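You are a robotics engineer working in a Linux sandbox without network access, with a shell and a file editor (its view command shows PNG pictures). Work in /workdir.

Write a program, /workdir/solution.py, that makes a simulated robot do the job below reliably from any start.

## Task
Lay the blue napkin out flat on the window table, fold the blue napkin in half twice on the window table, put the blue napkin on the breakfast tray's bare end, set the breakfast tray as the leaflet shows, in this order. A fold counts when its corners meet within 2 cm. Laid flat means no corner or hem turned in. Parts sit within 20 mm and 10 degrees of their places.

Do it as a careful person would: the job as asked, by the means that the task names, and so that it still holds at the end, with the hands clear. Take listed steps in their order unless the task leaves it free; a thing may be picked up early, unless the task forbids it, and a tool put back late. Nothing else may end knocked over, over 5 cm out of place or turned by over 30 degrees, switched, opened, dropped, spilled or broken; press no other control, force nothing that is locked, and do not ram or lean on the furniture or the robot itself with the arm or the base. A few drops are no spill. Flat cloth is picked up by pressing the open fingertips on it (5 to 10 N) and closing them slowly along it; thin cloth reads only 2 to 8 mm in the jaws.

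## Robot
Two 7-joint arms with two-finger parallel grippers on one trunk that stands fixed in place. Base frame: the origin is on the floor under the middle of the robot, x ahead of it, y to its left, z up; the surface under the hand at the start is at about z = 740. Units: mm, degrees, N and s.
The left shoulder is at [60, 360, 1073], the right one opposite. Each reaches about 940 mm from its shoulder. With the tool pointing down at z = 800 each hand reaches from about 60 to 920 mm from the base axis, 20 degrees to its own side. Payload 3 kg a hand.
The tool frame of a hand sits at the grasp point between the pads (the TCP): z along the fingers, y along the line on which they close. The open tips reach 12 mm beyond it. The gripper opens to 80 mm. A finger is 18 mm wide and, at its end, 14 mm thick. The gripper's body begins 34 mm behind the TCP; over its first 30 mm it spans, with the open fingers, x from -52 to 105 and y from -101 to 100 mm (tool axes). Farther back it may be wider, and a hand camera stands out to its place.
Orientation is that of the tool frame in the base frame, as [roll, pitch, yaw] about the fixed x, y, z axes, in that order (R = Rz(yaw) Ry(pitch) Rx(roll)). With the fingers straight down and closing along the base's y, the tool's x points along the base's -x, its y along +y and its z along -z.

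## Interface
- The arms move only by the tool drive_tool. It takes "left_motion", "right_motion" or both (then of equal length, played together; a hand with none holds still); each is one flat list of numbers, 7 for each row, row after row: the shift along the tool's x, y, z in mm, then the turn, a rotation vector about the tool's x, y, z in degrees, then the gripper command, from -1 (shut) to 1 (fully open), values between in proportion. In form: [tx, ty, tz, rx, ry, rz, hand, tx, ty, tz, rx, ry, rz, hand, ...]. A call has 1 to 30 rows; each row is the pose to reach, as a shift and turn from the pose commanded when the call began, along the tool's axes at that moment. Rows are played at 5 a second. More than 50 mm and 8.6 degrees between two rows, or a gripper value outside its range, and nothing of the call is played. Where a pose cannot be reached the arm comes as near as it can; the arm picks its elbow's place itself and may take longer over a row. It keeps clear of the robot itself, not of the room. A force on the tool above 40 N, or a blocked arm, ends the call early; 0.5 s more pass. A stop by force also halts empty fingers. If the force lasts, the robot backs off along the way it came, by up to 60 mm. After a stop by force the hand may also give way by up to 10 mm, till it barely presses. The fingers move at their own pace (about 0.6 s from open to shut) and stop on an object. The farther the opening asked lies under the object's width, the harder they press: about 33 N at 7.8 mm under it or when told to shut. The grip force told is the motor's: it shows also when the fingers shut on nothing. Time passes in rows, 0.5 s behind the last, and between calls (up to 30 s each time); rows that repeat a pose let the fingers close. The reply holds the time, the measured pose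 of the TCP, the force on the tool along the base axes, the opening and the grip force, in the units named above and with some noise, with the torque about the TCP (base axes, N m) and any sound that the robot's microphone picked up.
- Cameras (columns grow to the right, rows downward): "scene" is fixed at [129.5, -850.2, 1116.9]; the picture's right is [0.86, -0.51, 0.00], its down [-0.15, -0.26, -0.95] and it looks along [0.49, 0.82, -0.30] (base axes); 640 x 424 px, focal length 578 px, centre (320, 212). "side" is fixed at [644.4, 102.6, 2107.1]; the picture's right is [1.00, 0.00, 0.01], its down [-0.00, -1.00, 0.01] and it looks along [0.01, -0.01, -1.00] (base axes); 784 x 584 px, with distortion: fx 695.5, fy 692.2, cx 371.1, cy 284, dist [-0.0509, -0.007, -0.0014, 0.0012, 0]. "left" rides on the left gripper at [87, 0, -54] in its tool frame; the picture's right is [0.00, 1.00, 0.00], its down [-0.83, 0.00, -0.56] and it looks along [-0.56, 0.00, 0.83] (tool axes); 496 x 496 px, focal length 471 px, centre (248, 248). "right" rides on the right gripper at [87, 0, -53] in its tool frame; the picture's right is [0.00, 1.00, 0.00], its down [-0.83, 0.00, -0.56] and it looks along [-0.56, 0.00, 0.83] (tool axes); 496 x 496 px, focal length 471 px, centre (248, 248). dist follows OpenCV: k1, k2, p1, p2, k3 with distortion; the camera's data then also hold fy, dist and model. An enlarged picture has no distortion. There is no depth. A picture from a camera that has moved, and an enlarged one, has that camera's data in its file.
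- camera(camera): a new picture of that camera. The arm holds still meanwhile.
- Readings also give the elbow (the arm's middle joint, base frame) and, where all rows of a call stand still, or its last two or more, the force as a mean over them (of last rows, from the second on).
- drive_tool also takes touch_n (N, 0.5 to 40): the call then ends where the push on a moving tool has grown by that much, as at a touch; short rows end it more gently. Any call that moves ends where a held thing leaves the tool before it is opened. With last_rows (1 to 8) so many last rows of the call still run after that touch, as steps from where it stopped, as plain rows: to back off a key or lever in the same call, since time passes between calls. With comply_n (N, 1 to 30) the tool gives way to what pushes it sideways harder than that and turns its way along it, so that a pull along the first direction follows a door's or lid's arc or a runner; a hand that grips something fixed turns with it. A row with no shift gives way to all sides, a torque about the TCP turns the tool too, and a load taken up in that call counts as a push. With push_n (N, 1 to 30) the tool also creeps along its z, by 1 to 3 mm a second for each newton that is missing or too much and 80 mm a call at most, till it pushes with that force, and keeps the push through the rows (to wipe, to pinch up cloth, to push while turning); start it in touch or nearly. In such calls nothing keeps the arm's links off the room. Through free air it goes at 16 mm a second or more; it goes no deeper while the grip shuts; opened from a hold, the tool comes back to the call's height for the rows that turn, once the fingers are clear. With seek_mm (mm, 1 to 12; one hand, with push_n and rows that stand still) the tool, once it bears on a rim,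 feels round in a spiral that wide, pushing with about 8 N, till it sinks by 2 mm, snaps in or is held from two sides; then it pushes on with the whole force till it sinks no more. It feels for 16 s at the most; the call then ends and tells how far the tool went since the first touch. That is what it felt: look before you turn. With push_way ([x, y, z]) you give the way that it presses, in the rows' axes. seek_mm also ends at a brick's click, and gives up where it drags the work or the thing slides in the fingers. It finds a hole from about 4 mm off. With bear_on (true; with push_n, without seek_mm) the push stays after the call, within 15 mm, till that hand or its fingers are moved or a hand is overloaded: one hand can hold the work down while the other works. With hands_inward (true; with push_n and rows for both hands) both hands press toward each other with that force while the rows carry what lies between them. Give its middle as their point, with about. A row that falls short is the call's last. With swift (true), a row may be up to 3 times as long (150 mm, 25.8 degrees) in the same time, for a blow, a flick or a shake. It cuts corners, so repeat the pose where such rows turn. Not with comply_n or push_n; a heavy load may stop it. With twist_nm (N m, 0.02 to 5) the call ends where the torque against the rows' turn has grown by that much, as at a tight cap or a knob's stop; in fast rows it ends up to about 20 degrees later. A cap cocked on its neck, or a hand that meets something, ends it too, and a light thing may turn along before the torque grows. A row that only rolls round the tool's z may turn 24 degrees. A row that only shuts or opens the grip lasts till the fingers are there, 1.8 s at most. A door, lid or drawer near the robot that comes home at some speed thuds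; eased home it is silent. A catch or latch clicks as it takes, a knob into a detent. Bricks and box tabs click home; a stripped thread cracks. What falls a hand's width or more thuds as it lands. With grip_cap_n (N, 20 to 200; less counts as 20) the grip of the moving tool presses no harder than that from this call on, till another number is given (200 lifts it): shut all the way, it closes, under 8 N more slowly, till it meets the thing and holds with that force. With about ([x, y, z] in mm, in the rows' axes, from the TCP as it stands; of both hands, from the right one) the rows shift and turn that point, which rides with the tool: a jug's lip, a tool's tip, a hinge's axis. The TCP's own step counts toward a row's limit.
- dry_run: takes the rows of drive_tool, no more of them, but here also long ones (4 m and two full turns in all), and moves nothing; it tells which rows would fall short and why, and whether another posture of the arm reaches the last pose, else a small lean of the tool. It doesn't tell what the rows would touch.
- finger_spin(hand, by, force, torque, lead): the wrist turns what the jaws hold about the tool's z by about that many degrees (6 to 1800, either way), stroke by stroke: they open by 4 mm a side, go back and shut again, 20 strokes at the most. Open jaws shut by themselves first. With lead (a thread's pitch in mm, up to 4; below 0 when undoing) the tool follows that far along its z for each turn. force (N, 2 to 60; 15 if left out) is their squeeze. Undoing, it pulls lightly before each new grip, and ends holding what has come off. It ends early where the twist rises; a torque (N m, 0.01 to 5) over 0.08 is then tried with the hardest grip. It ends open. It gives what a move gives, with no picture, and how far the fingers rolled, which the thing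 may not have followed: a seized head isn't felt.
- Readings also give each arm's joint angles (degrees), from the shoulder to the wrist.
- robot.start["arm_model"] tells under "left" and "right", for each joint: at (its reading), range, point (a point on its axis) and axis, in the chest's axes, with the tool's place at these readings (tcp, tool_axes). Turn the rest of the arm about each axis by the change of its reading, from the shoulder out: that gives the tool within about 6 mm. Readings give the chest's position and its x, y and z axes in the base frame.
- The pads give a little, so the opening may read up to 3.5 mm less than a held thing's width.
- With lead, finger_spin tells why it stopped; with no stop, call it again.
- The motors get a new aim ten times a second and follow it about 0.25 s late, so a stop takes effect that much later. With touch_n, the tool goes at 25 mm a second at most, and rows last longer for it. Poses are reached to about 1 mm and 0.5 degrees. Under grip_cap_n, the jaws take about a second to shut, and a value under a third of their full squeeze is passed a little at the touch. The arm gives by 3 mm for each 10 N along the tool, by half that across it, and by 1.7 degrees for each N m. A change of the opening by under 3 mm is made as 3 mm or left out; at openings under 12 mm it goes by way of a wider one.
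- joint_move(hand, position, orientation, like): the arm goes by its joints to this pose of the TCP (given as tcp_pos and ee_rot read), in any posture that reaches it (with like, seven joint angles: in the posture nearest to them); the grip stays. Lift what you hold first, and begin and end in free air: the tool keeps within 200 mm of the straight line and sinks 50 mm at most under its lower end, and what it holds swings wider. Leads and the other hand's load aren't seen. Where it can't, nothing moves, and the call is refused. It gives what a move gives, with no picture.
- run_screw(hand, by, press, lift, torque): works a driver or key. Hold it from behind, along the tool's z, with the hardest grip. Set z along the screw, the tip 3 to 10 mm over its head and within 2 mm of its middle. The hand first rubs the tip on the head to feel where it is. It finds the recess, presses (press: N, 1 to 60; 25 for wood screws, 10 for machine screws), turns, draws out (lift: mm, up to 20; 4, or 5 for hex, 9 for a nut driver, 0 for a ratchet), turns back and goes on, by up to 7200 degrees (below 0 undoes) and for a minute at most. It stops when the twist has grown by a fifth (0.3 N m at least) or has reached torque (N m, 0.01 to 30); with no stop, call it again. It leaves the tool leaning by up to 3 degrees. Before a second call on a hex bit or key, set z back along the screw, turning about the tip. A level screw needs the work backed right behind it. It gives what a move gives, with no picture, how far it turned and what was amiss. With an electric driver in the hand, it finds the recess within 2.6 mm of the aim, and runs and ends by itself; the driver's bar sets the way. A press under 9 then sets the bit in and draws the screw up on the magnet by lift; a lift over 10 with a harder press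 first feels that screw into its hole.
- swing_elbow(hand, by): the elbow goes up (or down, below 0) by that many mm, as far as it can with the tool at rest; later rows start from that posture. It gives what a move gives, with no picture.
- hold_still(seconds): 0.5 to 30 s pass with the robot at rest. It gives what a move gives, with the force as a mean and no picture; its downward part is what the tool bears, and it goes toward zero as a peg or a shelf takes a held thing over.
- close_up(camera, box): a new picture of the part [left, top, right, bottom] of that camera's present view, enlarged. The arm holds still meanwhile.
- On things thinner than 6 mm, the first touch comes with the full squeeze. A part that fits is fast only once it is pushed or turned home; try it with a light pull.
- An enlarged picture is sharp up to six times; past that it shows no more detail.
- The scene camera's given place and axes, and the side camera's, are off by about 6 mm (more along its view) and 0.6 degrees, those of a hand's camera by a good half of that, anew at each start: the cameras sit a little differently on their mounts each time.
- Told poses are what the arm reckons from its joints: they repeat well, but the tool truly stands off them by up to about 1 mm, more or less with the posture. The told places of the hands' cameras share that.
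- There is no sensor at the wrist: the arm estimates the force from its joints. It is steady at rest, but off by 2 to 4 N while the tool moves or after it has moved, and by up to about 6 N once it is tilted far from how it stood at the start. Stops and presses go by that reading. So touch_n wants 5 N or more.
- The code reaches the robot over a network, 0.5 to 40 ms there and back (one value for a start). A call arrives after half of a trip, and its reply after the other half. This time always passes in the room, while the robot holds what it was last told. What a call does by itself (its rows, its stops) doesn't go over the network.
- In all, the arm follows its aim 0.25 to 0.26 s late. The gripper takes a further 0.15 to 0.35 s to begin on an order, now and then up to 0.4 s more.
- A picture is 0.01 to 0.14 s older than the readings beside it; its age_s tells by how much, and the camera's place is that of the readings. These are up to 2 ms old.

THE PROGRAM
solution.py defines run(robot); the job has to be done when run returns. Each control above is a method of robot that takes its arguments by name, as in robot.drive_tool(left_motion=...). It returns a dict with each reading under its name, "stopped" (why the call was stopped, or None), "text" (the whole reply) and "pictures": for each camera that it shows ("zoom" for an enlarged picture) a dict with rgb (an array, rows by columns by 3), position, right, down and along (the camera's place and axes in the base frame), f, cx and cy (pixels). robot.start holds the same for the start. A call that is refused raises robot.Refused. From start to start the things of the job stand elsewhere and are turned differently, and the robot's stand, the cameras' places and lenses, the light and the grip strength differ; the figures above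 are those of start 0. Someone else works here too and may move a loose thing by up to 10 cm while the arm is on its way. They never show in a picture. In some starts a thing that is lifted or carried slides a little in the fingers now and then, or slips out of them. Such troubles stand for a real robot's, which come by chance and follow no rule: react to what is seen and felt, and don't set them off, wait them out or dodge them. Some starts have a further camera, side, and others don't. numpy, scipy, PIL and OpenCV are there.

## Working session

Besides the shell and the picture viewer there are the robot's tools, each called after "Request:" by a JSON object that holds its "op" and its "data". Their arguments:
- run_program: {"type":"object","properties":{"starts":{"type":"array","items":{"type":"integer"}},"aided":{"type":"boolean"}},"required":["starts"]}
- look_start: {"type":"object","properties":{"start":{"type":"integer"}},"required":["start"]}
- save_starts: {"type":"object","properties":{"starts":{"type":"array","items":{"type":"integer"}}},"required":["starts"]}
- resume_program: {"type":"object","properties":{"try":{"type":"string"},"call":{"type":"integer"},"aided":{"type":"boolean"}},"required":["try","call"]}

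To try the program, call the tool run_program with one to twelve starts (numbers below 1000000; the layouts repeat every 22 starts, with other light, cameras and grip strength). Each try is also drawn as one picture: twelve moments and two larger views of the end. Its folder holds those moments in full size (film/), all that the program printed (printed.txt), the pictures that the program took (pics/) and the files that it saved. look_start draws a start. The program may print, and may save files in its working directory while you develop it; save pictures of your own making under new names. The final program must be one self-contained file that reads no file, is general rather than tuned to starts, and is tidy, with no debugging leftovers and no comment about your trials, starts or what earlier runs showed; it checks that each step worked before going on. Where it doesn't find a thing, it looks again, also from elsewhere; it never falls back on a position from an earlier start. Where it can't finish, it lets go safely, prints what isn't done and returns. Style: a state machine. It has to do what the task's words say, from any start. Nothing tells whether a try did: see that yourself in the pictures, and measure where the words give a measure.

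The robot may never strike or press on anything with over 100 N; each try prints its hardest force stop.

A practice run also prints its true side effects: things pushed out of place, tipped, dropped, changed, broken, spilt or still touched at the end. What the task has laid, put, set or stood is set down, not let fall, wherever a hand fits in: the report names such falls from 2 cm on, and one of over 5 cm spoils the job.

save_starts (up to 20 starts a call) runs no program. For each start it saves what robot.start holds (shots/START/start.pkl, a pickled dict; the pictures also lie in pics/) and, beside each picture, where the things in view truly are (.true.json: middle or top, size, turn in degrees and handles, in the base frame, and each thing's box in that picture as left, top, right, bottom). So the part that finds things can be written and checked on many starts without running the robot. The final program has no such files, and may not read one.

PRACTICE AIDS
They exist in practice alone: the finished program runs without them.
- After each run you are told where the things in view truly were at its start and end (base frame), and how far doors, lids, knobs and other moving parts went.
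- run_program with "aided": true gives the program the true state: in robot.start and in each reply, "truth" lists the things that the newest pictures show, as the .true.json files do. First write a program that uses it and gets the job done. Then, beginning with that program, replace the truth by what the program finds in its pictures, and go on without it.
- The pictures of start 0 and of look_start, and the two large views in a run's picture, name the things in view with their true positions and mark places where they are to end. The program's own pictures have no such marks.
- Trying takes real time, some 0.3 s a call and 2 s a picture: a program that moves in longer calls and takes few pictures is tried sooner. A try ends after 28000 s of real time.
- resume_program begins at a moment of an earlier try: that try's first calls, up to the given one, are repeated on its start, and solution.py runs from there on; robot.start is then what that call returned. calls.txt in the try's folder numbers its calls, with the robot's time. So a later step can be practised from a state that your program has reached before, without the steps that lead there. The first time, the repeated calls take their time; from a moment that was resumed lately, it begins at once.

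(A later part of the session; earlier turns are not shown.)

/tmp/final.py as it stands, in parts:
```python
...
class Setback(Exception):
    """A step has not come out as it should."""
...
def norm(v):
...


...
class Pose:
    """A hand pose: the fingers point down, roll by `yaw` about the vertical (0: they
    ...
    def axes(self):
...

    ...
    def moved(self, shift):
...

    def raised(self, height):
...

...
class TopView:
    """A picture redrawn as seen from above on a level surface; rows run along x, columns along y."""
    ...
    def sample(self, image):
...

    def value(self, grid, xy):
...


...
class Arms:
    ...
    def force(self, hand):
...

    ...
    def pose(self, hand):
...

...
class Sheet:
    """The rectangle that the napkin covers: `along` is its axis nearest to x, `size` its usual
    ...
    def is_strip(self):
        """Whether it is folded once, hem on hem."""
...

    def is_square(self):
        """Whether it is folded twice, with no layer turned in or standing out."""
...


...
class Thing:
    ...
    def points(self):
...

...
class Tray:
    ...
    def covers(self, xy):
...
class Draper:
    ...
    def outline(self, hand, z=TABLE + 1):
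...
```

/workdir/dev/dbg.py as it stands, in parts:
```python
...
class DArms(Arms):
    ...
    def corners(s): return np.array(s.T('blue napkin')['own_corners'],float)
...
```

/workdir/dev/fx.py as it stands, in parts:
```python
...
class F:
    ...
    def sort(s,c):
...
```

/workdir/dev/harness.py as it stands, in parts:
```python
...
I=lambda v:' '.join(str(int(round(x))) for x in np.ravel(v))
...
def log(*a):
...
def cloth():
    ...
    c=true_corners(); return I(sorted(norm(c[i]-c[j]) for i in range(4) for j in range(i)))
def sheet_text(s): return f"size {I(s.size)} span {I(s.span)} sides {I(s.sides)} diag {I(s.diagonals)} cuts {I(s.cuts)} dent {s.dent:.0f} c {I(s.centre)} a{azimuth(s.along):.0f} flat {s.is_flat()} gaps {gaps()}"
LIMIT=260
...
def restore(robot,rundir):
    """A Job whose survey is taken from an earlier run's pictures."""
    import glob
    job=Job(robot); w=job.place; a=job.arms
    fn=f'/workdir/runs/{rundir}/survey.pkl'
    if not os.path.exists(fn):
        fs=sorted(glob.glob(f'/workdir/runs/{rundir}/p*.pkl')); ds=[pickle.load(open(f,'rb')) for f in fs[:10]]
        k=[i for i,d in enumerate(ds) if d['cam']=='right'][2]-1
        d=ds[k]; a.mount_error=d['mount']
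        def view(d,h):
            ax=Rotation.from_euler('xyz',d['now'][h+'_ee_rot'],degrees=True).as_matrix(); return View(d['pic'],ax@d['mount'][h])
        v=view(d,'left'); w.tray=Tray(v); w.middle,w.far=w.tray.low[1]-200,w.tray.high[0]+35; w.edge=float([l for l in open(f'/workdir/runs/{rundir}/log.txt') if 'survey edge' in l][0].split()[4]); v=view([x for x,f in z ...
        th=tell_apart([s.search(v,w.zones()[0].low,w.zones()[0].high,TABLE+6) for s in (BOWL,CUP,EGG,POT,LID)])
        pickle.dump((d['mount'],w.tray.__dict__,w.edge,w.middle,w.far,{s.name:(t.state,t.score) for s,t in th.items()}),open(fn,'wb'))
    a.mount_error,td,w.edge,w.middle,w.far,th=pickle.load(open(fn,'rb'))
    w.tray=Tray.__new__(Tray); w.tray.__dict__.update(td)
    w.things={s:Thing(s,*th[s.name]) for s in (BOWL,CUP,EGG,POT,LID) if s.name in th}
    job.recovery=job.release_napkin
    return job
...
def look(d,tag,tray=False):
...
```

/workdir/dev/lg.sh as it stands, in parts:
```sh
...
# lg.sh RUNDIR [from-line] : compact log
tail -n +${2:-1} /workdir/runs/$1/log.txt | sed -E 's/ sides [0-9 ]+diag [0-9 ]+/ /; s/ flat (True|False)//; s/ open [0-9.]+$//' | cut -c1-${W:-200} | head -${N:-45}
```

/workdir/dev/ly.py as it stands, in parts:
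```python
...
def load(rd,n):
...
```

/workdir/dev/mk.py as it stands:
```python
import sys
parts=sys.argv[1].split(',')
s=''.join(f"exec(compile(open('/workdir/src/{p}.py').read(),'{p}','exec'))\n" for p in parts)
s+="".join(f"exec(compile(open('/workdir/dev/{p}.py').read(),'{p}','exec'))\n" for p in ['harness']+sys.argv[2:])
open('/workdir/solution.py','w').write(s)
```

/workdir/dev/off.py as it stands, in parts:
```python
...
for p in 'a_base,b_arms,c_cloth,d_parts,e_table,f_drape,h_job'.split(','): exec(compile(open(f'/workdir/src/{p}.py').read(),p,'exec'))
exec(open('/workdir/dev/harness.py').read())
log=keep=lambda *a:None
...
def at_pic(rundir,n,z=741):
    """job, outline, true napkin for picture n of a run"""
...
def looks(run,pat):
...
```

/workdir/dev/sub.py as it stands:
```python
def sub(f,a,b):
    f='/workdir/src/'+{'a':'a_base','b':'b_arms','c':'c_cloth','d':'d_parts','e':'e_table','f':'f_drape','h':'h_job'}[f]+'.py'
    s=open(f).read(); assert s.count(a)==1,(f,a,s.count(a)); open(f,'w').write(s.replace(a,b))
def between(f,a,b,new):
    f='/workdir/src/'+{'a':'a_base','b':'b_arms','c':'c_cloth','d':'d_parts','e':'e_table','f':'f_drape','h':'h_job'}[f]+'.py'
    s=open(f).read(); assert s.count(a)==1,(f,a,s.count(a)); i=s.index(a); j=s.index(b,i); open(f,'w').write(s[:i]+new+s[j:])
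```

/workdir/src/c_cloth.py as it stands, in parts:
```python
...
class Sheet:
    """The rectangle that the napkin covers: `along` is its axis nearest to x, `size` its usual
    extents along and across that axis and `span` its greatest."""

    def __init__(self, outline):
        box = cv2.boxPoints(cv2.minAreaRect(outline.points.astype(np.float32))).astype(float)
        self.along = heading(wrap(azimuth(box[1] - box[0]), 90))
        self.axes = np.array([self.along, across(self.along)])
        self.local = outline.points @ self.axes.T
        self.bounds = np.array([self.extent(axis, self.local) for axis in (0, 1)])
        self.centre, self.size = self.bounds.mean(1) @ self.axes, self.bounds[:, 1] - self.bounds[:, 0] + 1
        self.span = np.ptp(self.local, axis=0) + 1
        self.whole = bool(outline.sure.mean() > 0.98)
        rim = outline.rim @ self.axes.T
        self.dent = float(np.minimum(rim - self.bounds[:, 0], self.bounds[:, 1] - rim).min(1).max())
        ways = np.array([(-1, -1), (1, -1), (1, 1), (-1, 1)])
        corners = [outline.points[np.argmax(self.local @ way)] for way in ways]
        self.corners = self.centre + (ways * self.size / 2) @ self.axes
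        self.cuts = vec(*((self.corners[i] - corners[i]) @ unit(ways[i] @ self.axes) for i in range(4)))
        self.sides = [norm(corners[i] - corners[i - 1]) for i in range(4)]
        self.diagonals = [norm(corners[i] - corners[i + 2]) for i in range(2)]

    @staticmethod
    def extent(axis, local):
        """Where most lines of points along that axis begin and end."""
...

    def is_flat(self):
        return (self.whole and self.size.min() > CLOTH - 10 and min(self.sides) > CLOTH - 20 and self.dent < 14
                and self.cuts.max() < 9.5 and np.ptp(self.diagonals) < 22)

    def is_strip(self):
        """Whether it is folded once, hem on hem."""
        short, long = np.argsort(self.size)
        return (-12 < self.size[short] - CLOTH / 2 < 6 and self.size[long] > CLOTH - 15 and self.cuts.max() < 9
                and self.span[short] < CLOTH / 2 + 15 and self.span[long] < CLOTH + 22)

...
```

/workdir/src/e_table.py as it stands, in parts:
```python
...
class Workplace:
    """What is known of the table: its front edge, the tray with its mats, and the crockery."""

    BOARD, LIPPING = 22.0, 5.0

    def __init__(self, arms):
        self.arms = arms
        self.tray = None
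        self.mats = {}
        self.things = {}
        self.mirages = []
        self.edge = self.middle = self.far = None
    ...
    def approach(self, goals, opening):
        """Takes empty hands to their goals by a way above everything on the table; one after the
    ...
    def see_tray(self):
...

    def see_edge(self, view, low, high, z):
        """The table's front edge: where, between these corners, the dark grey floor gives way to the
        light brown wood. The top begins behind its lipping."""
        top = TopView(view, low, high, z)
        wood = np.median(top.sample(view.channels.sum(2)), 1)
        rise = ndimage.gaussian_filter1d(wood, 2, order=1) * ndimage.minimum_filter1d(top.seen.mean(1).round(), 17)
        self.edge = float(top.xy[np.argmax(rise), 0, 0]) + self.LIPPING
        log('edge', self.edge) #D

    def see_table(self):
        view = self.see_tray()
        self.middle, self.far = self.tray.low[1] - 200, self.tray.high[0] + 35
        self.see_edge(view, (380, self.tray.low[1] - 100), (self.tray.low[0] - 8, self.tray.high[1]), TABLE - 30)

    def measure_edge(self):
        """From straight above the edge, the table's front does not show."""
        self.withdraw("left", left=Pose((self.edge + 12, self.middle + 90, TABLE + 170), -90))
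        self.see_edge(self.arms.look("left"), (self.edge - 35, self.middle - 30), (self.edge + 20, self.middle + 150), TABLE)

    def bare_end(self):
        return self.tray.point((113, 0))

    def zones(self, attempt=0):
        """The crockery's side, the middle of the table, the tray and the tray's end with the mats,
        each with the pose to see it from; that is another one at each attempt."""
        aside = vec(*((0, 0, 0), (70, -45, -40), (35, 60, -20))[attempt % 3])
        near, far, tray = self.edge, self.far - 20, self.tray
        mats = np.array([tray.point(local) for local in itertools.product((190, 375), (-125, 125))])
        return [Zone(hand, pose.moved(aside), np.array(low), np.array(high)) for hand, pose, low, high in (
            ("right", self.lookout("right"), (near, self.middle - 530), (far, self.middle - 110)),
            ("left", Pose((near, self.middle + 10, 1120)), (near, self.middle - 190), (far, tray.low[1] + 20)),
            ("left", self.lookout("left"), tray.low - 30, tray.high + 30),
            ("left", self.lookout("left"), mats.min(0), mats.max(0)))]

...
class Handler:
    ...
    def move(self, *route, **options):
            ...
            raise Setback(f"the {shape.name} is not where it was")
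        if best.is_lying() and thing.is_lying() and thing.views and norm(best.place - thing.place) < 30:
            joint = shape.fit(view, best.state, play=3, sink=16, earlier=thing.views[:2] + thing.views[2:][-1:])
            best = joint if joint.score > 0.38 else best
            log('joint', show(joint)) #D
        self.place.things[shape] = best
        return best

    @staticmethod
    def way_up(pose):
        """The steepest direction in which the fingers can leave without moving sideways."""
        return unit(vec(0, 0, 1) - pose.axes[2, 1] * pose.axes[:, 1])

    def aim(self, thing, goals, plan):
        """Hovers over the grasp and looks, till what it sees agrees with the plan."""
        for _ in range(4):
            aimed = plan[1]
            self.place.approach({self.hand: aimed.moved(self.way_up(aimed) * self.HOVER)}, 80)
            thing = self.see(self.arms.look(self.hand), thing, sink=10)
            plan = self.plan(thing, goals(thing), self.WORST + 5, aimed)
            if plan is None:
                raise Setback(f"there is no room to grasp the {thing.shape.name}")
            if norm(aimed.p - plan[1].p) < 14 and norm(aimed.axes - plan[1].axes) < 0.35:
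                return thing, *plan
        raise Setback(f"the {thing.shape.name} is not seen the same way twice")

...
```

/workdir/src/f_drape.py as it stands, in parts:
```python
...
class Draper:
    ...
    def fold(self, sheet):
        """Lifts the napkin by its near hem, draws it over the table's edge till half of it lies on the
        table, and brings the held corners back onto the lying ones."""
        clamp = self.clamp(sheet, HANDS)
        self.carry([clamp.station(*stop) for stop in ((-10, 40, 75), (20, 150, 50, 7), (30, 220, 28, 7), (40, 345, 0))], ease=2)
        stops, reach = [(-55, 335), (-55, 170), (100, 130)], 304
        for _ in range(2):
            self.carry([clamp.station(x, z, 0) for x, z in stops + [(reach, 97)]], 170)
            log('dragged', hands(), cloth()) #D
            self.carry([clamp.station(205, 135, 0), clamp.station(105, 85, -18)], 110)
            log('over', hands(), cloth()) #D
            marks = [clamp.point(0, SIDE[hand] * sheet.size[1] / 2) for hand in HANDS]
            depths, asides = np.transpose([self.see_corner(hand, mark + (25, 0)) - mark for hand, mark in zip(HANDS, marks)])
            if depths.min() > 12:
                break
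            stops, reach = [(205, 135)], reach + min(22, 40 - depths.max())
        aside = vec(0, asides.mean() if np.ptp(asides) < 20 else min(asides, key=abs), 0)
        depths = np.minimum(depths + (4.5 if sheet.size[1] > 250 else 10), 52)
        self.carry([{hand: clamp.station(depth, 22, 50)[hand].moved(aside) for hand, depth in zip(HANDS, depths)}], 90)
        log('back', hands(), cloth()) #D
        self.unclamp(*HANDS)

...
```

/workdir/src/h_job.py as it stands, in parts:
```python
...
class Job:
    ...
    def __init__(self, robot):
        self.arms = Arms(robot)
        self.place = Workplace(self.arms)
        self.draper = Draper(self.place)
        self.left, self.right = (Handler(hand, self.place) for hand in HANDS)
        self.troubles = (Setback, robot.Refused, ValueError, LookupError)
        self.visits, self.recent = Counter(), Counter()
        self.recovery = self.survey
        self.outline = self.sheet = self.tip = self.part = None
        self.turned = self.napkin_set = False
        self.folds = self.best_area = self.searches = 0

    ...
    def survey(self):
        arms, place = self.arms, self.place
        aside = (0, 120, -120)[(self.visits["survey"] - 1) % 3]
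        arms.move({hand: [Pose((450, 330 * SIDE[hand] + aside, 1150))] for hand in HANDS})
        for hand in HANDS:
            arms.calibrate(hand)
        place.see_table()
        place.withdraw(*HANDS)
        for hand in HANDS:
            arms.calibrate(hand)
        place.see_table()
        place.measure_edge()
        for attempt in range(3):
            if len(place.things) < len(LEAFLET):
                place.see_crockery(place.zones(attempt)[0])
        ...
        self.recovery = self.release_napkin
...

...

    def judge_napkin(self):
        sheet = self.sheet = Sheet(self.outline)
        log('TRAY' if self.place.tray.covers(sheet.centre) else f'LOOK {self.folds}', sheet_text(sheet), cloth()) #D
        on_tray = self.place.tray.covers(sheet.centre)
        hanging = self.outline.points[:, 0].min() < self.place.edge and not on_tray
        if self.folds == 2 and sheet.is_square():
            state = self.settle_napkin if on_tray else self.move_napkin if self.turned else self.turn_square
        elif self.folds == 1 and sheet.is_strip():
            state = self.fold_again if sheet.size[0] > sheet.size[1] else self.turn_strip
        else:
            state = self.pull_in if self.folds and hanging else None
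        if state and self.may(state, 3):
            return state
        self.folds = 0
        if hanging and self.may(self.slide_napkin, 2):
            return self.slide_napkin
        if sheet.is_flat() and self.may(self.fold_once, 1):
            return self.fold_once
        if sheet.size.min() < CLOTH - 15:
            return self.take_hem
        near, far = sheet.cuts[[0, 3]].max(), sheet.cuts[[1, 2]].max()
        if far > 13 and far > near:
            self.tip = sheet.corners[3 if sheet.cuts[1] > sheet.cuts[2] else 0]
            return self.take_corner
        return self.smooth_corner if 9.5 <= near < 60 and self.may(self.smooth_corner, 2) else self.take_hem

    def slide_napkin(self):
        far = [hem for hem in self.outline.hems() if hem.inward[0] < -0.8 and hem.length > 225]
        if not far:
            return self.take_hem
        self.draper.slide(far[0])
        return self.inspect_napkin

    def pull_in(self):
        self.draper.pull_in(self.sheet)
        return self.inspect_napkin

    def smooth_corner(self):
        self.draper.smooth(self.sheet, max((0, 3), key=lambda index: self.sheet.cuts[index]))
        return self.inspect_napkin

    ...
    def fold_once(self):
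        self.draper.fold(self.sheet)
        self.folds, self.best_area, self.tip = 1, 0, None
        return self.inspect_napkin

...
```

View /workdir/view/a.png

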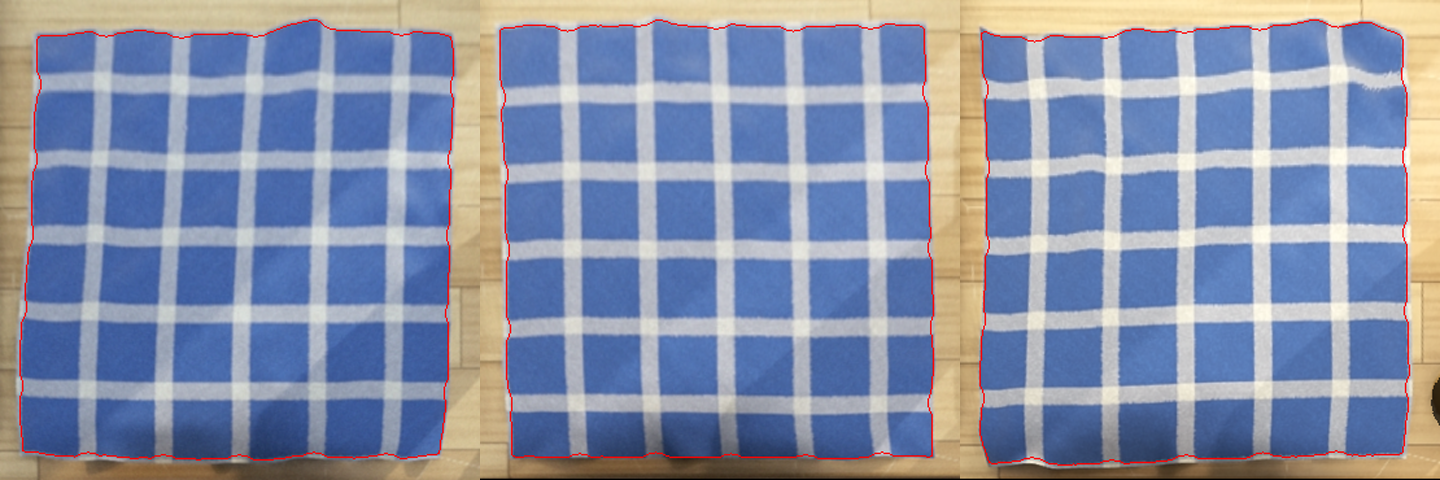

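```bash
cd /workdir && python - <<'EOF'
exec(open('/workdir/dev/sub.py').read())
sub('c','''        self.diagonals = [norm(corners[i] - corners[i + 2]) for i in range(2)]
''','''        self.diagonals = [norm(corners[i] - corners[i + 2]) for i in range(2)]
        self.margins = np.array([[self.margin(outline, corner, *(-way[:, None] * self.axes)[::order]) for order in (1, -1)]
                                 for corner, way in zip(self.corners, ways)])
''')
sub('c','''    def is_flat(self):''','''    @staticmethod
    def margin(outline, corner, inward, aside):
        """How far inside the rim the top layer's first stripe runs, beside a corner. That is farther
        than on the flat napkin where the top layer falls short of those under it."""
        band = corner + np.arange(-20, 110)[:, None, None] * inward + np.arange(12, 50)[:, None] * aside
        rim = int(np.median(np.argmax(outline.value(outline.mask, band), 0)))
        paleness = ndimage.gaussian_filter1d(np.median(outline.value(outline.blueness, band), 1), 4, order=2)
        return 28 + int(np.argmax(np.pad(paleness, (0, 80))[rim + 28:rim + 80]))

    def is_flat(self):''')
EOF
cat > /tmp/t1.py <<'EOF'
exec(open('/workdir/dev/off.py').read())
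for run in sys.argv[1].split(','):
  last={}
  for rd,n,l in looks(run,r' LOOK [012] '):
    k=int(l.split()[3])
    if k==0 and 'flat True' not in l: continue
    try: j,o,t=at_pic(rd,n)
    except Exception as e: print(rd,n,'ERR',e); continue
    s=Sheet(o); c=np.array(t['own_corners'],float)
    if k==0: last[rd]=[s,0]; continue
    if rd not in last: continue
    f=last[rd][0]; loc=c[:,:2]@s.axes.T
    if k==1 and s.size[0]<s.size[1]:
        o_=np.argsort(loc[:,1]); tr=[np.ptp(loc[p],axis=0) for p in (o_[:2],o_[2:])]
        print(rd,n,'F1 flat',I(f.margins),'| short',I((s.margins-f.margins)[[0,3]]),'true abs',I(tr))
    elif k==2 and last[rd][1]==0:
        last[rd][1]=1
        print(rd,n,'   F2 short',I(s.margins[3]-f.margins[0][::-1]),'true x',I(np.sort(loc[:,0]-loc[:,0].min())),'y',I(np.sort(loc[:,1].max()-loc[:,1])),'sq',s.is_square())
EOF
python /tmp/t1.py 053,054 2>&1 | sed 's/_start/\//'
```

```text
053/13 83 ERR the tray is not in sight
053/13 374 ERR the tray is not in sight
053/15 90 ERR the tray is not in sight
053/15 115 ERR the tray is not in sight
053/15 147 ERR the tray is not in sight
053/15 172 ERR the tray is not in sight
053/15 191 ERR the tray is not in sight
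053/21 102 ERR the tray is not in sight
053/21 127 ERR the tray is not in sight
053/21 159 ERR the tray is not in sight
053/21 184 ERR the tray is not in sight
053/21 203 ERR the tray is not in sight
053/67 101 ERR the tray is not in sight
053/7 199 ERR the tray is not in sight
053/7 225 ERR the tray is not in sight
053/7 257 ERR the tray is not in sight
053/7 282 ERR the tray is not in sight
053/7 301 ERR the tray is not in sight
053/7 320 ERR the tray is not in sight
053/7 327 ERR the tray is not in sight
053/70 83 ERR the tray is not in sight
053/70 108 ERR the tray is not in sight
053/70 140 ERR the tray is not in sight
053/70 165 ERR the tray is not in sight
053/70 184 ERR the tray is not in sight
053/82 149 ERR negative dimensions are not allowed
053/82 496 ERR negative dimensions are not allowed
053/85 68 ERR the tray is not in sight
053/85 97 ERR the tray is not in sight
053/85 129 ERR the tray is not in sight
053/85 154 ERR the tray is not in sight
053/85 174 ERR the tray is not in sight
053/85 384 ERR the tray is not in sight
053/85 413 ERR the tray is not in sight
053/85 445 ERR the tray is not in sight
053/85 470 ERR the tray is not in sight
053/85 489 ERR the tray is not in sight
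053/85 508 ERR the tray is not in sight
053/85 515 ERR the tray is not in sight
054/13 98 ERR the tray is not in sight
054/13 123 ERR the tray is not in sight
054/13 155 ERR the tray is not in sight
054/13 180 ERR the tray is not in sight
054/13 199 ERR the tray is not in sight
054/220 75 ERR the tray is not in sight
054/220 100 ERR the tray is not in sight
054/220 132 ERR the tray is not in sight
054/220 157 ERR the tray is not in sight
054/220 177 ERR the tray is not in sight
054/221 114 ERR the tray is not in sight
054/221 139 ERR the tray is not in sight
054/221 171 ERR the tray is not in sight
054/221 196 ERR the tray is not in sight
054/221 272 ERR the tray is not in sight
054/221 297 ERR the tray is not in sight
054/221 329 ERR the tray is not in sight
054/221 354 ERR the tray is not in sight
054/221 373 ERR the tray is not in sight
054/222 219 ERR the tray is not in sight
054/222 246 ERR the tray is not in sight
054/222 267 ERR the tray is not in sight
054/222 294 ERR the tray is not in sight
054/223 59 ERR the tray is not in sight
054/223 84 ERR the tray is not in sight
054/223 116 ERR the tray is not in sight
054/223 141 ERR the tray is not in sight
054/223 160 ERR the tray is not in sight
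054/225 75 ERR the tray is not in sight
054/225 100 ERR the tray is not in sight
054/225 132 ERR the tray is not in sight
054/225 157 ERR the tray is not in sight
054/225 176 ERR the tray is not in sight
054/226 188 ERR the tray is not in sight
054/226 213 ERR the tray is not in sight
054/226 245 ERR the tray is not in sight
054/226 270 ERR the tray is not in sight
054/226 289 ERR the tray is not in sight
054/228 59 ERR the tray is not in sight
054/228 84 ERR the tray is not in sight
054/228 116 ERR the tray is not in sight
054/228 141 ERR the tray is not in sight
054/228 160 ERR the tray is not in sight
054/229 74 ERR the tray is not in sight
054/229 99 ERR the tray is not in sight
054/229 131 ERR the tray is not in sight
054/229 156 ERR the tray is not in sight
054/229 175 ERR the tray is not in sight
054/236 467 ERR the tray is not in sight
054/236 494 ERR the tray is not in sight
```

```bash
cd /workdir && python - <<'EOF'
s=open('dev/harness.py').read()
s=s.replace("ds=[pickle.load(open(f,'rb')) for f in fs[:10]]","ds=[pickle.load(open(f,'rb')) for f in fs[:14]]")
s=s.replace("k=[i for i,d in enumerate(ds) if d['cam']=='right'][2]-1","k=[i for i,d in enumerate(ds) if d['cam']=='right'][1]+1")
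open('dev/harness.py','w').write(s)
EOF
rm -f runs/05[34]_*/survey.pkl; python /tmp/t1.py 050,051,052,053,054 2>&1 | sed 's/_start/\//' | cut -c1-110 | awk '/ERR/{e++; next} {print} END{print e, "errors"}'
```

```text
051/12 106 F1 flat 50 49 38 52 41 41 51 41 | short 2 2 -1 1 true abs 1 3 0 1
051/12 163    F2 short 3 2 true x 0 4 10 14 y 0 2 4 5 sq True
051/14 251 F1 flat 52 51 36 52 39 39 49 40 | short -2 2 10 1 true abs 20 5 6 1
051/14 308    F2 short 2 0 true x 0 5 5 8 y 0 7 8 10 sq True
051/16 97 F1 flat 52 52 40 48 40 40 49 42 | short -2 0 13 -1 true abs 1 8 9 2
051/16 283 F1 flat 41 40 52 41 53 49 39 52 | short 7 1 17 -1 true abs 8 6 19 4
051/17 164 F1 flat 50 40 33 39 42 50 51 53 | short 14 4 10 -3 true abs 10 3 15 16
051/17 221    F2 short 11 18 true x 0 0 4 11 y 0 4 13 18 sq False
051/19 131 F1 flat 51 51 41 54 42 42 48 40 | short 0 0 2 2 true abs 8 6 3 2
051/19 188    F2 short -3 0 true x 0 3 7 7 y 0 3 7 8 sq False
051/20 154 F1 flat 40 41 49 40 51 51 41 52 | short 6 0 5 0 true abs 7 1 10 3
051/20 211    F2 short 2 4 true x 0 0 1 2 y 0 5 8 12 sq True
051/7 105 F1 flat 51 50 38 51 41 41 52 41 | short 6 0 -1 4 true abs 5 10 3 8
051/9 96 F1 flat 51 51 43 49 40 41 49 41 | short -2 -1 1 0 true abs 5 4 1 3
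051/9 153    F2 short 2 1 true x 0 4 13 14 y 0 5 5 6 sq True
053/15 115 F1 flat 51 52 40 52 42 39 48 40 | short 1 -2 4 1 true abs 5 3 5 3
053/15 172    F2 short 1 2 true x 0 1 5 5 y 0 3 6 8 sq True
053/21 127 F1 flat 52 48 34 52 40 40 49 38 | short -2 0 2 3 true abs 6 1 2 3
053/21 184    F2 short 4 0 true x 0 2 2 3 y 0 4 14 15 sq True
053/7 225 F1 flat 40 40 49 38 49 50 40 49 | short 2 0 3 0 true abs 2 1 0 6
053/7 282    F2 short 6 1 true x 0 2 4 5 y 0 3 4 4 sq True
053/70 108 F1 flat 51 53 43 52 40 40 51 41 | short 2 0 3 1 true abs 5 5 1 0
053/70 165    F2 short -1 2 true x 0 0 1 5 y 0 3 9 10 sq True
053/85 97 F1 flat 39 37 53 40 51 52 40 52 | short 8 4 2 1 true abs 9 4 1 2
053/85 154    F2 short 10 8 true x 0 1 3 7 y 0 2 3 9 sq True
053/85 413 F1 flat 40 44 54 40 51 51 37 52 | short 2 -7 7 -1 true abs 0 4 4 2
053/85 470    F2 short -1 6 true x 0 0 1 2 y 0 1 6 7 sq True
054/13 123 F1 flat 39 56 51 51 52 42 39 42 | short 6 -5 1 0 true abs 7 1 5 2
054/13 180    F2 short -4 5 true x 0 3 5 5 y 0 1 3 6 sq True
054/220 100 F1 flat 51 55 42 52 43 40 51 40 | short 0 -3 -4 2 true abs 2 2 7 8
054/220 157    F2 short -3 1 true x 0 2 6 7 y 0 2 8 8 sq True
054/221 139 F1 flat 52 53 37 50 38 33 49 40 | short 1 -1 10 3 true abs 0 6 5 3
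054/221 196    F2 short 4 2 true x 0 1 3 8 y 0 1 10 12 sq False
054/221 297 F1 flat 53 40 39 40 38 53 49 52 | short 6 5 2 0 true abs 5 7 2 2
054/221 354    F2 short 18 -2 true x 0 5 10 21 y 0 3 5 8 sq True
054/223 84 F1 flat 36 42 51 39 53 51 37 55 | short -1 3 2 -4 true abs 9 7 5 1
054/223 141    F2 short 5 4 true x 0 1 6 7 y 0 0 1 5 sq True
054/225 100 F1 flat 51 52 35 51 41 41 50 40 | short 1 -1 2 1 true abs 8 3 4 4
054/225 157    F2 short 0 2 true x 0 1 2 2 y 0 4 14 14 sq True
054/226 213 F1 flat 51 52 39 51 43 40 47 37 | short 3 -4 3 7 true abs 13 1 1 6
054/226 270    F2 short 6 2 true x 0 4 8 12 y 0 6 12 12 sq True
054/228 84 F1 flat 42 39 52 42 55 53 41 52 | short -1 7 0 0 true abs 11 5 3 2
054/228 141    F2 short 7 -2 true x 0 6 6 6 y 0 0 1 6 sq True
054/229 99 F1 flat 50 51 40 52 41 42 48 41 | short 0 -1 2 0 true abs 0 3 2 4
054/229 156    F2 short 0 4 true x 0 0 1 4 y 0 1 1 5 sq True
1 errors
```

```bash
cd /workdir && cat > /tmp/t1.py <<'EOF'
exec(open('/workdir/dev/off.py').read())
for run in sys.argv[1].split(','):
  last={}; out={}
  for rd,n,l in looks(run,r' (LOOK [012]|TRAY) '):
    k=3 if ' TRAY ' in l else int(l.split()[3])
    if k==0 and 'flat True' not in l: continue
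    try: j,o,t=at_pic(rd,n,750 if k==3 else 741)
    except Exception as e: continue
    s=Sheet(o); c=np.array(t['own_corners'],float); g=sorted(norm(c[i]-c[j]) for i in range(4) for j in range(i))
    if k==0: last[rd]=[s,0]; continue
    if rd not in last: continue
    f=last[rd][0].margins
    if k==1:
        v=(s.margins-f)[[0,3]].max() if s.size[0]<s.size[1] else (s.margins[[3,2]]-f[[0,3],::-1]).max(); g=g[1]
    else:
        a,b=(0,3) if k==3 else (1,0) if last[rd][1] else (3,0); last[rd][1]=1; v=(s.margins[a]-f[b,::-1]).max(); g=g[-1]
    out.setdefault(rd,[]).append(f"{'012T'[k]}:{v}/{g:.0f}")
  for rd,v in out.items(): print(rd.replace('_start','/'),*v)
EOF
python /tmp/t1.py 051,053,054
cat > /tmp/t2.py <<'EOF'
exec(open('/workdir/dev/off.py').read())
ims=[]
for run in sys.argv[1].split(','):
  for rd,n,l in looks(run,r' LOOK 0 .*open (0\.9[4-9]|1)'):
    try: j,o,t=at_pic(rd,n)
    except Exception as e: continue
    s=Sheet(o)
    if s.size.min()<315: continue
    c=np.array(t['own_corners'],float); v=j.draper.look('left')
    for i in range(4):
        if 8<s.cuts[i]<17:
            k=np.argmin(np.hypot(*(c[:,:2]-s.corners[i]).T)); top=TopView(v,s.corners[i]-(s.corners[i]-s.centre)*.12-45,s.corners[i]-(s.corners[i]-s.centre)*.12+45,741,0.6)
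            im=np.ascontiguousarray(top.sample(v.rgb)[::-1,::-1,::-1])[:150,:150].copy(); p=149-(c[k,:2]-top.low)/.6
            cv2.circle(im,(int(p[1]),int(p[0])),2,(0,0,255),-1); cv2.putText(im,f"{rd[-3:]}#{n} c{i}={s.cuts[i]:.0f}",(2,12),0,.42,(0,0,0),1); cv2.putText(im,f"z{c[k,2]-741:.0f}",(2,146),0,.42,(0,0,0),1); ims.append(im)
print(len(ims)); ims=ims[-54:]
while len(ims)%9: ims.append(ims[0]*0)
cv2.imwrite('/workdir/view/a.png',np.vstack([np.hstack(ims[i:i+9]) for i in range(0,len(ims),9)]))
EOF
python /tmp/t2.py 051,053,054
```

```text
051/12 1:2/6 1:2/5 2:3/14 2:5/12 T:3/10
051/14 1:10/21 1:7/22 2:2/13 2:4/9 T:11/12
051/16 1:13/9 1:12/11 1:5/83 1:27/91 1:26/67 1:17/20 1:25/28 1:27/28 1:28/28 1:30/28
051/17 1:14/25 1:17/21 2:18/19 2:16/18 T:14/16 T:14/16
051/19 1:2/14 1:3/12 2:0/30 2:3/26 T:19/31 T:19/31
051/20 1:6/12 1:5/12 2:4/13 2:7/13 T:3/11 T:2/11
051/7 1:6/11 1:2/9 1:6/9 1:3/9 1:11/9 1:10/9
051/9 1:1/12 1:4/8 2:2/14 2:3/11 T:3/6
053/15 1:4/6 1:6/5 2:2/9 2:3/6 T:14/8
053/21 1:3/8 1:3/6 2:4/16 2:3/15 T:18/17
053/7 1:3/6 1:2/5 2:6/9 2:4/7 2:3/8 2:6/7 T:5/9 T:4/10
053/70 1:3/8 1:2/7 2:2/12 2:2/12 T:11/14
053/85 1:8/12 1:7/10 2:10/12 2:9/13 T:13/31 1:7/8 1:7/7 2:6/11 2:6/13 2:5/14 2:6/13 T:5/13
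054/13 1:6/7 1:5/6 2:5/7 2:3/9 T:4/9 T:4/8
054/220 1:2/11 1:3/7 2:1/10 2:2/9 T:11/8
054/221 1:10/12 1:8/10 2:4/17 1:6/9 1:6/10 2:18/22 2:12/24 T:5/32
054/223 1:3/12 1:5/9 2:5/10 2:8/9 T:5/9 T:6/9
054/225 1:2/9 1:3/7 2:2/14 2:2/13 T:16/15
054/226 1:7/13 1:7/14 2:6/15 2:3/16 T:15/16 T:15/15
054/228 1:7/12 1:7/10 2:7/9 2:9/9 T:2/9 T:1/10
054/229 1:2/5 1:6/5 2:4/9 2:3/9 T:10/8
24
```

View /workdir/view/a.png

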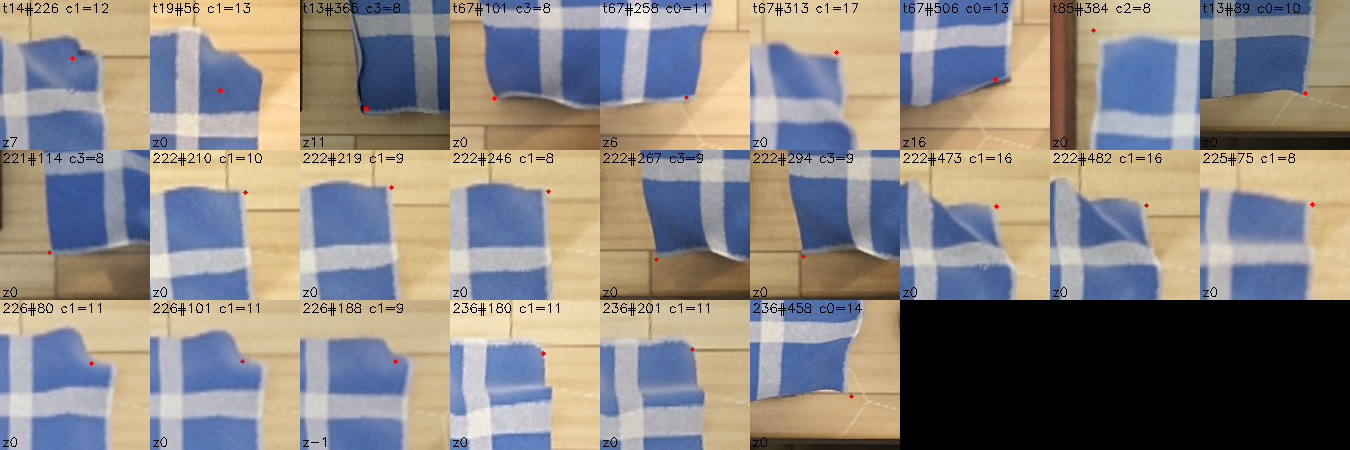

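```bash
cd /workdir && cat > /tmp/t2.py <<'EOF'
exec(open('/workdir/dev/off.py').read())
ims=[];rows=[]
ways=np.array([(-1, -1), (1, -1), (1, 1), (-1, 1)])
for run in sys.argv[1].split(','):
  for rd,n,l in looks(run,r' LOOK 0 .*open (0\.9[3-9]|1)'):
    try: j,o,t=at_pic(rd,n)
    except Exception as e: continue
    s=Sheet(o)
    if s.size.min()<315: continue
    c=np.array(t['own_corners'],float); v=j.draper.look('left')
    for i in range(4):
        P=s.local*ways[i]; d=P.sum(1); res=[]
        for w in (22,30):
            Q=P[d>d.max()-w]; res.append((Q.max(0).sum()-d.max())/2**.5)
        rows.append((res[0],res[1],s.cuts[i]))
        if s.cuts[i]<17 and res[0]>3.3:
            k=np.argmin(np.hypot(*(c[:,:2]-s.corners[i]).T)); m=s.corners[i]-(s.corners[i]-s.centre)*.12; top=TopView(v,m-45,m+45,741,0.7)
            im=np.ascontiguousarray(top.sample(v.rgb)[::-1,::-1,::-1])[:128,:128].copy(); p=127-(c[k,:2]-top.low)/.7
            cv2.circle(im,(int(p[1]),int(p[0])),2,(0,0,255),-1); cv2.putText(im,f"{res[0]:.1f} {res[1]:.1f} g{s.cuts[i]:.0f}",(2,12),0,.42,(0,0,0),1); cv2.putText(im,f"z{c[k,2]-741:.0f}",(2,124),0,.42,(0,0,0),1); ims.append((res[0],im))
rows=np.array(rows); print(len(rows),len(ims),np.percentile(rows[:,0],[50,75,90]),np.percentile(rows[:,1],[50,75,90])); ims=[i for _,i in sorted(ims,key=lambda x:-x[0])][:40]
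while len(ims)%10: ims.append(ims[0]*0)
cv2.imwrite('/workdir/view/a.png',np.vstack([np.hstack(ims[i:i+10]) for i in range(0,len(ims),10)]))
EOF
python /tmp/t2.py 047,048,049,050,051,052,053,054
```

```text
260 102 [2.93625948 4.94974747 7.13745357] [3.54268967 5.22327357 8.61873677]
```

View /workdir/view/a.png

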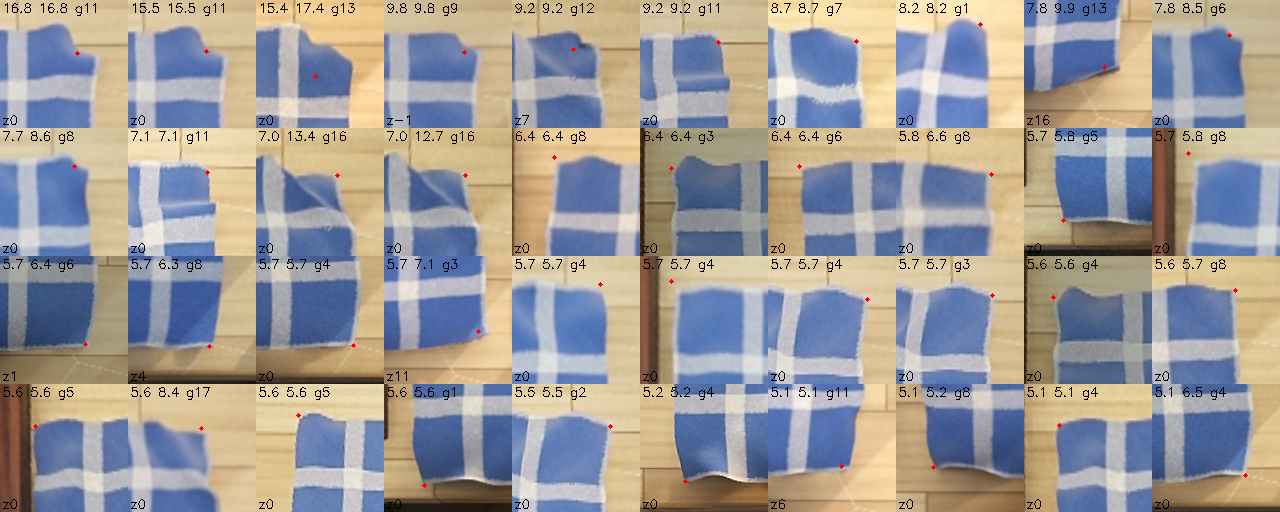

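```bash
cd /workdir && grep -E "laid toward|LOOK 0|slid|slide " runs/054_start226/log.txt | sed -n '5,12p;17,22p' | sed -E 's/ sides [0-9 ]+diag [0-9 ]+/ /; s/ flat (True|False)//; s/ gaps [0-9 ]+//; s/ fz-?[0-9]+//g' | cut -c1-210; python - <<'EOF'
import cv2,numpy as np
ims=[]
for n in (73,80,94,101,181,188):
    im=cv2.imread(f'runs/054_start226/o{n:03d}.png')[::-1,::-1]; r=(im[...,2]==255)&(im[...,1]==0); ys,xs=np.nonzero(r)
    ims.append(cv2.resize(np.pad(im,((30,30),(30,30),(0,0)))[ys.min()+15:ys.min()+175,xs.max()-115:xs.max()+45],(220,220),interpolation=cv2.INTER_CUBIC))
cv2.imwrite('view/a.png',np.hstack(ims))
EOF
```

```text
#55 99s slid L[819 179 753|-50] w0.0 R[818 -60 756|10] w0.0 | 587 -113 741, 543 214 741, 878 202 741, 862 -67 744 open 0.89
#58 103s LOOK 0 size 308 307 span 331 331 cuts -5 6 3 -10 dent 12 c 712 60 a0| 587 -113 741, 543 214 741, 877 204 741, 862 -67 744 open 0.89
#69 126s laid toward L[506 197 768|-129] w2.2 R[506 -76 769|133] w2.2 | 516 -82 744, 499 200 740, 790 200 741, 748 -112 740 open 0.89
#73 133s LOOK 0 size 249 327 span 261 335 cuts 7 11 1 0 dent 10 c 647 50 a-3| 532 -94 661, 514 220 698, 787 203 741, 746 -112 740 open 0.78
#73 133s slide ['729 171 755 -50 0 0', '711 -68 755 10 12 2']
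#77 142s slid L[819 180 753|-50] w0.0 R[818 -60 756|10] w0.0 | 537 -112 741, 544 220 745, 877 213 741, 852 -100 741 open 0.99
#80 146s LOOK 0 size 327 329 span 337 333 cuts 2 11 3 5 dent 11 c 703 56 a-1| 537 -112 741, 544 220 744, 876 214 741, 852 -100 741 open 0.99
#90 168s laid toward L[507 189 768|-128] w2.2 R[508 -70 767|133] w1.6 | 517 -62 738, 498 192 741, 787 228 741, 773 -88 741 open 0.91
#129 246s LOOK 0 size 199 241 span 263 298 cuts 18 -2 -4 -10 dent 18 c 780 77 a15| 639 170 741, 851 131 757, 923 -3 741, 758 -33 744 open 0.48
#145 276s LOOK 0 size 223 156 span 294 212 cuts 37 15 5 -34 dent 30 c 789 152 a31| 757 245 747, 610 128 741, 757 60 741, 871 102 742 open 0.35
#177 343s laid toward L[507 182 767|56] w2.2 R[506 -60 768|142] w1.9 | 510 -51 736, 531 169 744, 784 231 741, 787 -90 741 open 0.88
#181 351s LOOK 0 size 265 326 span 272 335 cuts -2 8 5 11 dent 14 c 655 67 a0| 522 -97 689, 496 212 696, 784 232 741, 785 -90 741 open 0.81
#181 351s slide ['729 216 755 -50 0 0', '737 -24 755 10 12 2']
#185 360s slid L[819 181 753|-50] w0.0 R[818 -59 756|10] w0.0 | 537 -124 742, 544 199 741, 874 196 741, 855 -119 741 open 0.98
```

View /workdir/view/a.png

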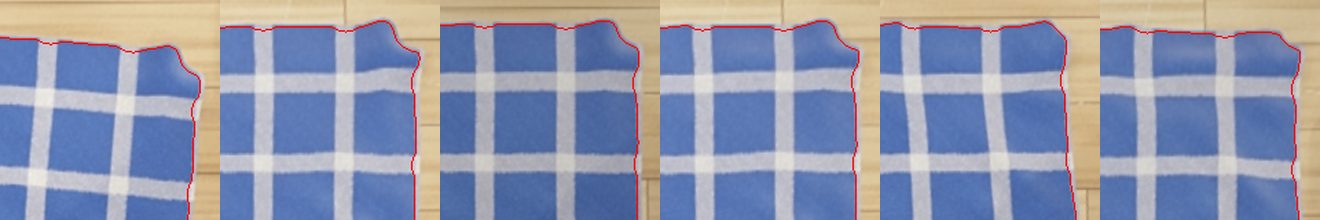

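```bash
cd /workdir && for f in runs/04[6-9]_*/log.txt runs/05[0-3]_*/log.txt; do e=$(grep -m1 "survey edge" $f | awk '{print $5}'); c=$(grep -c " clamped " $f); m=$(grep -c "jaws have not" $f); s=$(grep -c "met something at the table" $f); [ -n "$e" ] && [ $((c+s)) -gt 0 ] && echo "$e $c $m $s"; done | awk '{c[$1]+=$2;m[$1]+=$3;s[$1]+=$4} END{for(e in c) print "edge",e,"clamps",c[e],"not flat",m[e],"met",s[e]}' | sort
```

```text
edge 523.0 clamps 7 not flat 1 met 0
edge 524.0 clamps 15 not flat 3 met 0
edge 525.0 clamps 19 not flat 0 met 0
edge 528.0 clamps 3 not flat 0 met 0
edge 529.0 clamps 2 not flat 1 met 2
edge 547.0 clamps 0 not flat 0 met 1
edge 548.0 clamps 0 not flat 0 met 2
edge 549.0 clamps 0 not flat 0 met 2
```

```bash
cd /workdir && python - <<'EOF'
exec(open('/workdir/dev/sub.py').read())
between('e','    def see_edge(self','    def bare_end','''    def see_table(self):
        """The tray, and about where the dark grey floor gives way to the light brown wood of the table."""
        view = self.see_tray()
        self.middle, self.far = self.tray.low[1] - 200, self.tray.high[0] + 35
        top = TopView(view, (380, self.tray.low[1] - 100), (self.tray.low[0] - 8, self.tray.high[1]), TABLE - 30)
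        wood = np.median(top.sample(view.channels.sum(2)), 1)
        rise = ndimage.gaussian_filter1d(wood, 2, order=1) * ndimage.minimum_filter1d(top.seen.mean(1).round(), 17)
        self.edge = float(top.xy[np.argmax(rise), 0, 0])
        log('edge', self.edge) #D

    def feel_edge(self):
        """Touches the table's front with the left fingertips, to know its edge to the millimetre."""
        arms, start = self.arms, Pose((self.edge - 42, self.tray.centre[1] - 60, TABLE - 2))
        self.approach({"left": start.raised(30)}, 0)
        blocked = arms.move({"left": [start]}, ease=0, touch_n=9)
        felt = not blocked and arms.move({"left": [start.moved(vec(50, 0, 0))]}, speed=10, ease=0, touch_n=9)
        contact = arms.pose("left")
        log('felt', contact.p, arms.force("left"), blocked) #D
        arms.move({"left": [contact.moved(vec(-15, 0, height)) for height in (5, 130)]})
        if not felt:
            raise Setback("the table's edge is not where it seems to be")
        self.edge = contact.p[0] + self.FINGERTIP + self.LIPPING

''')
sub('e','BOARD, LIPPING = 22.0, 5.0','BOARD, LIPPING, FINGERTIP = 22.0, 4.0, 10.0')
sub('h','place.measure_edge()','place.feel_edge()')

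# corner and layer checks
sub('c','''        self.sides = [norm''','''        self.flaws = np.maximum(self.cuts, [4.6 + self.bluntness(self.local * way) for way in ways])
        self.sides = [norm''')
sub('c','''    @staticmethod
    def margin(''','''    @staticmethod
    def bluntness(points):
        """How much the points' outermost corner lacks of a sharp right angle."""
        reach = points.sum(1)
        return (points[reach > reach.max() - 22].max(0).sum() - reach.max()) / 2 ** 0.5

    @staticmethod
    def margin(''')
between('c','    def is_flat(self):','    def is_strip','''    def is_flat(self, leeway=0.0):
        return (self.whole and self.size.min() > CLOTH - 10 and min(self.sides) > CLOTH - 22 - leeway and self.dent < 14 + leeway
                and self.flaws.max() < 12 + leeway and np.ptp(self.diagonals) < 22 + leeway)

''')
sub('c','''extents along and across that axis and `span` its greatest."""''','''extents along and across that axis and `span` its greatest. The corners are counted from the near
    right one by way of the far ones; `cuts` and `flaws` tell how much each of them is short or blunt."""''')
between('h','    def judge_napkin(self):','    def slide_napkin','''    def judge_napkin(self):
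        sheet = self.sheet = Sheet(self.outline)
        on_tray = self.place.tray.covers(sheet.centre)
        hanging = self.outline.points[:, 0].min() < self.place.edge and not on_tray
        log('TRAY' if on_tray else f'LOOK {self.folds}', sheet_text(sheet), 'short', self.shortfall(on_tray) if self.folds else '', cloth()) #D
        if self.folds == 2 and sheet.is_square() and self.shortfall(on_tray) < (19 if on_tray else 14):
            state = self.settle_napkin if on_tray else self.move_napkin if self.turned else self.turn_square
        elif self.folds == 1 and sheet.is_strip() and self.shortfall(on_tray) < 14:
            state = self.fold_again if sheet.size[0] > sheet.size[1] else self.turn_strip
        else:
            state = self.pull_in if self.folds and hanging else None
        if state and self.may(state, 3):
            return state
        self.folds = 0
        return self.slide_napkin if hanging and self.may(self.slide_napkin, 2) else self.judge_flatness

    def shortfall(self, on_tray):
        """How far the top layer's corners lie short of those under them. Which corners of the flat
        napkin they are follows from the way it has been folded and turned."""
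        if self.folds == 2:
            now, flat = (0, 3) if on_tray else (1, 0) if self.turned else (3, 0)
        elif self.sheet.size[0] > self.sheet.size[1]:
            now, flat = [3, 2], [0, 3]
        else:
            return (self.sheet.margins - self.flat.margins)[[0, 3]].max()
        return (self.sheet.margins[now] - self.flat.margins[flat, ::-1]).max()

    def judge_flatness(self):
        """A slight curl that stays however often the napkin is laid anew is put up with in the end."""
        sheet = self.sheet
        if sheet.is_flat(self.leeway) and self.may(self.fold_once, 2):
            return self.fold_once
        if sheet.size.min() < CLOTH - 15:
            return self.take_hem
        near, far = sheet.flaws[[0, 3]].max(), sheet.flaws[[1, 2]].max()
        if 12 <= near < 60 and far < 12 + self.leeway and self.may(self.smooth_corner, 2):
            return self.smooth_corner
        self.leeway = min(self.leeway + 2 * sheet.is_flat(10), 10)
        if far > 13 and far > near:
            self.tip = sheet.corners[3 if sheet.flaws[1] > sheet.flaws[2] else 0]
            return self.take_corner
        return self.take_hem

''')
sub('h','key=lambda index: self.sheet.cuts[index]','key=lambda index: self.sheet.flaws[index]')
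sub('h','self.outline = self.sheet = self.tip','self.outline = self.sheet = self.flat = self.tip')
sub('h','self.folds = self.best_area = self.searches = 0','self.folds = self.best_area = self.leeway = self.searches = 0')
sub('h','''        self.folds, self.best_area, self.tip = 1, 0, None''','''        self.folds, self.flat, self.best_area, self.tip = 1, self.sheet, 0, None''')
sub('f','''        aside = vec(0, asides.mean() if np.ptp(asides) < 20 else min(asides, key=abs), 0)
        depths = np.minimum(depths + (4.5 if sheet.size[1] > 250 else 10), 52)
''','''        settling = (4.5, 0) if sheet.size[1] > 250 else (8.5, -2.5)
        aside = vec(0, settling[1] + (asides.mean() if np.ptp(asides) < 20 else min(asides, key=abs)), 0)
        depths = np.minimum(depths + settling[0], 52)
''')
s=open('dev/harness.py').read()
s=s.replace("cuts {I(s.cuts)} dent","cuts {I(s.flaws if s.size.min()>300 else s.cuts)} dent")
open('dev/harness.py','w').write(s)
EOF
cat > dev/e17.py <<'EOF'
def dev_stop(job,name): return name=='inspect_napkin' or job.visits['survey']>3
EOF
python dev/mk.py a_base,b_arms,c_cloth,d_parts,e_table,f_drape,h_job e17
```

```text
(no output)
```

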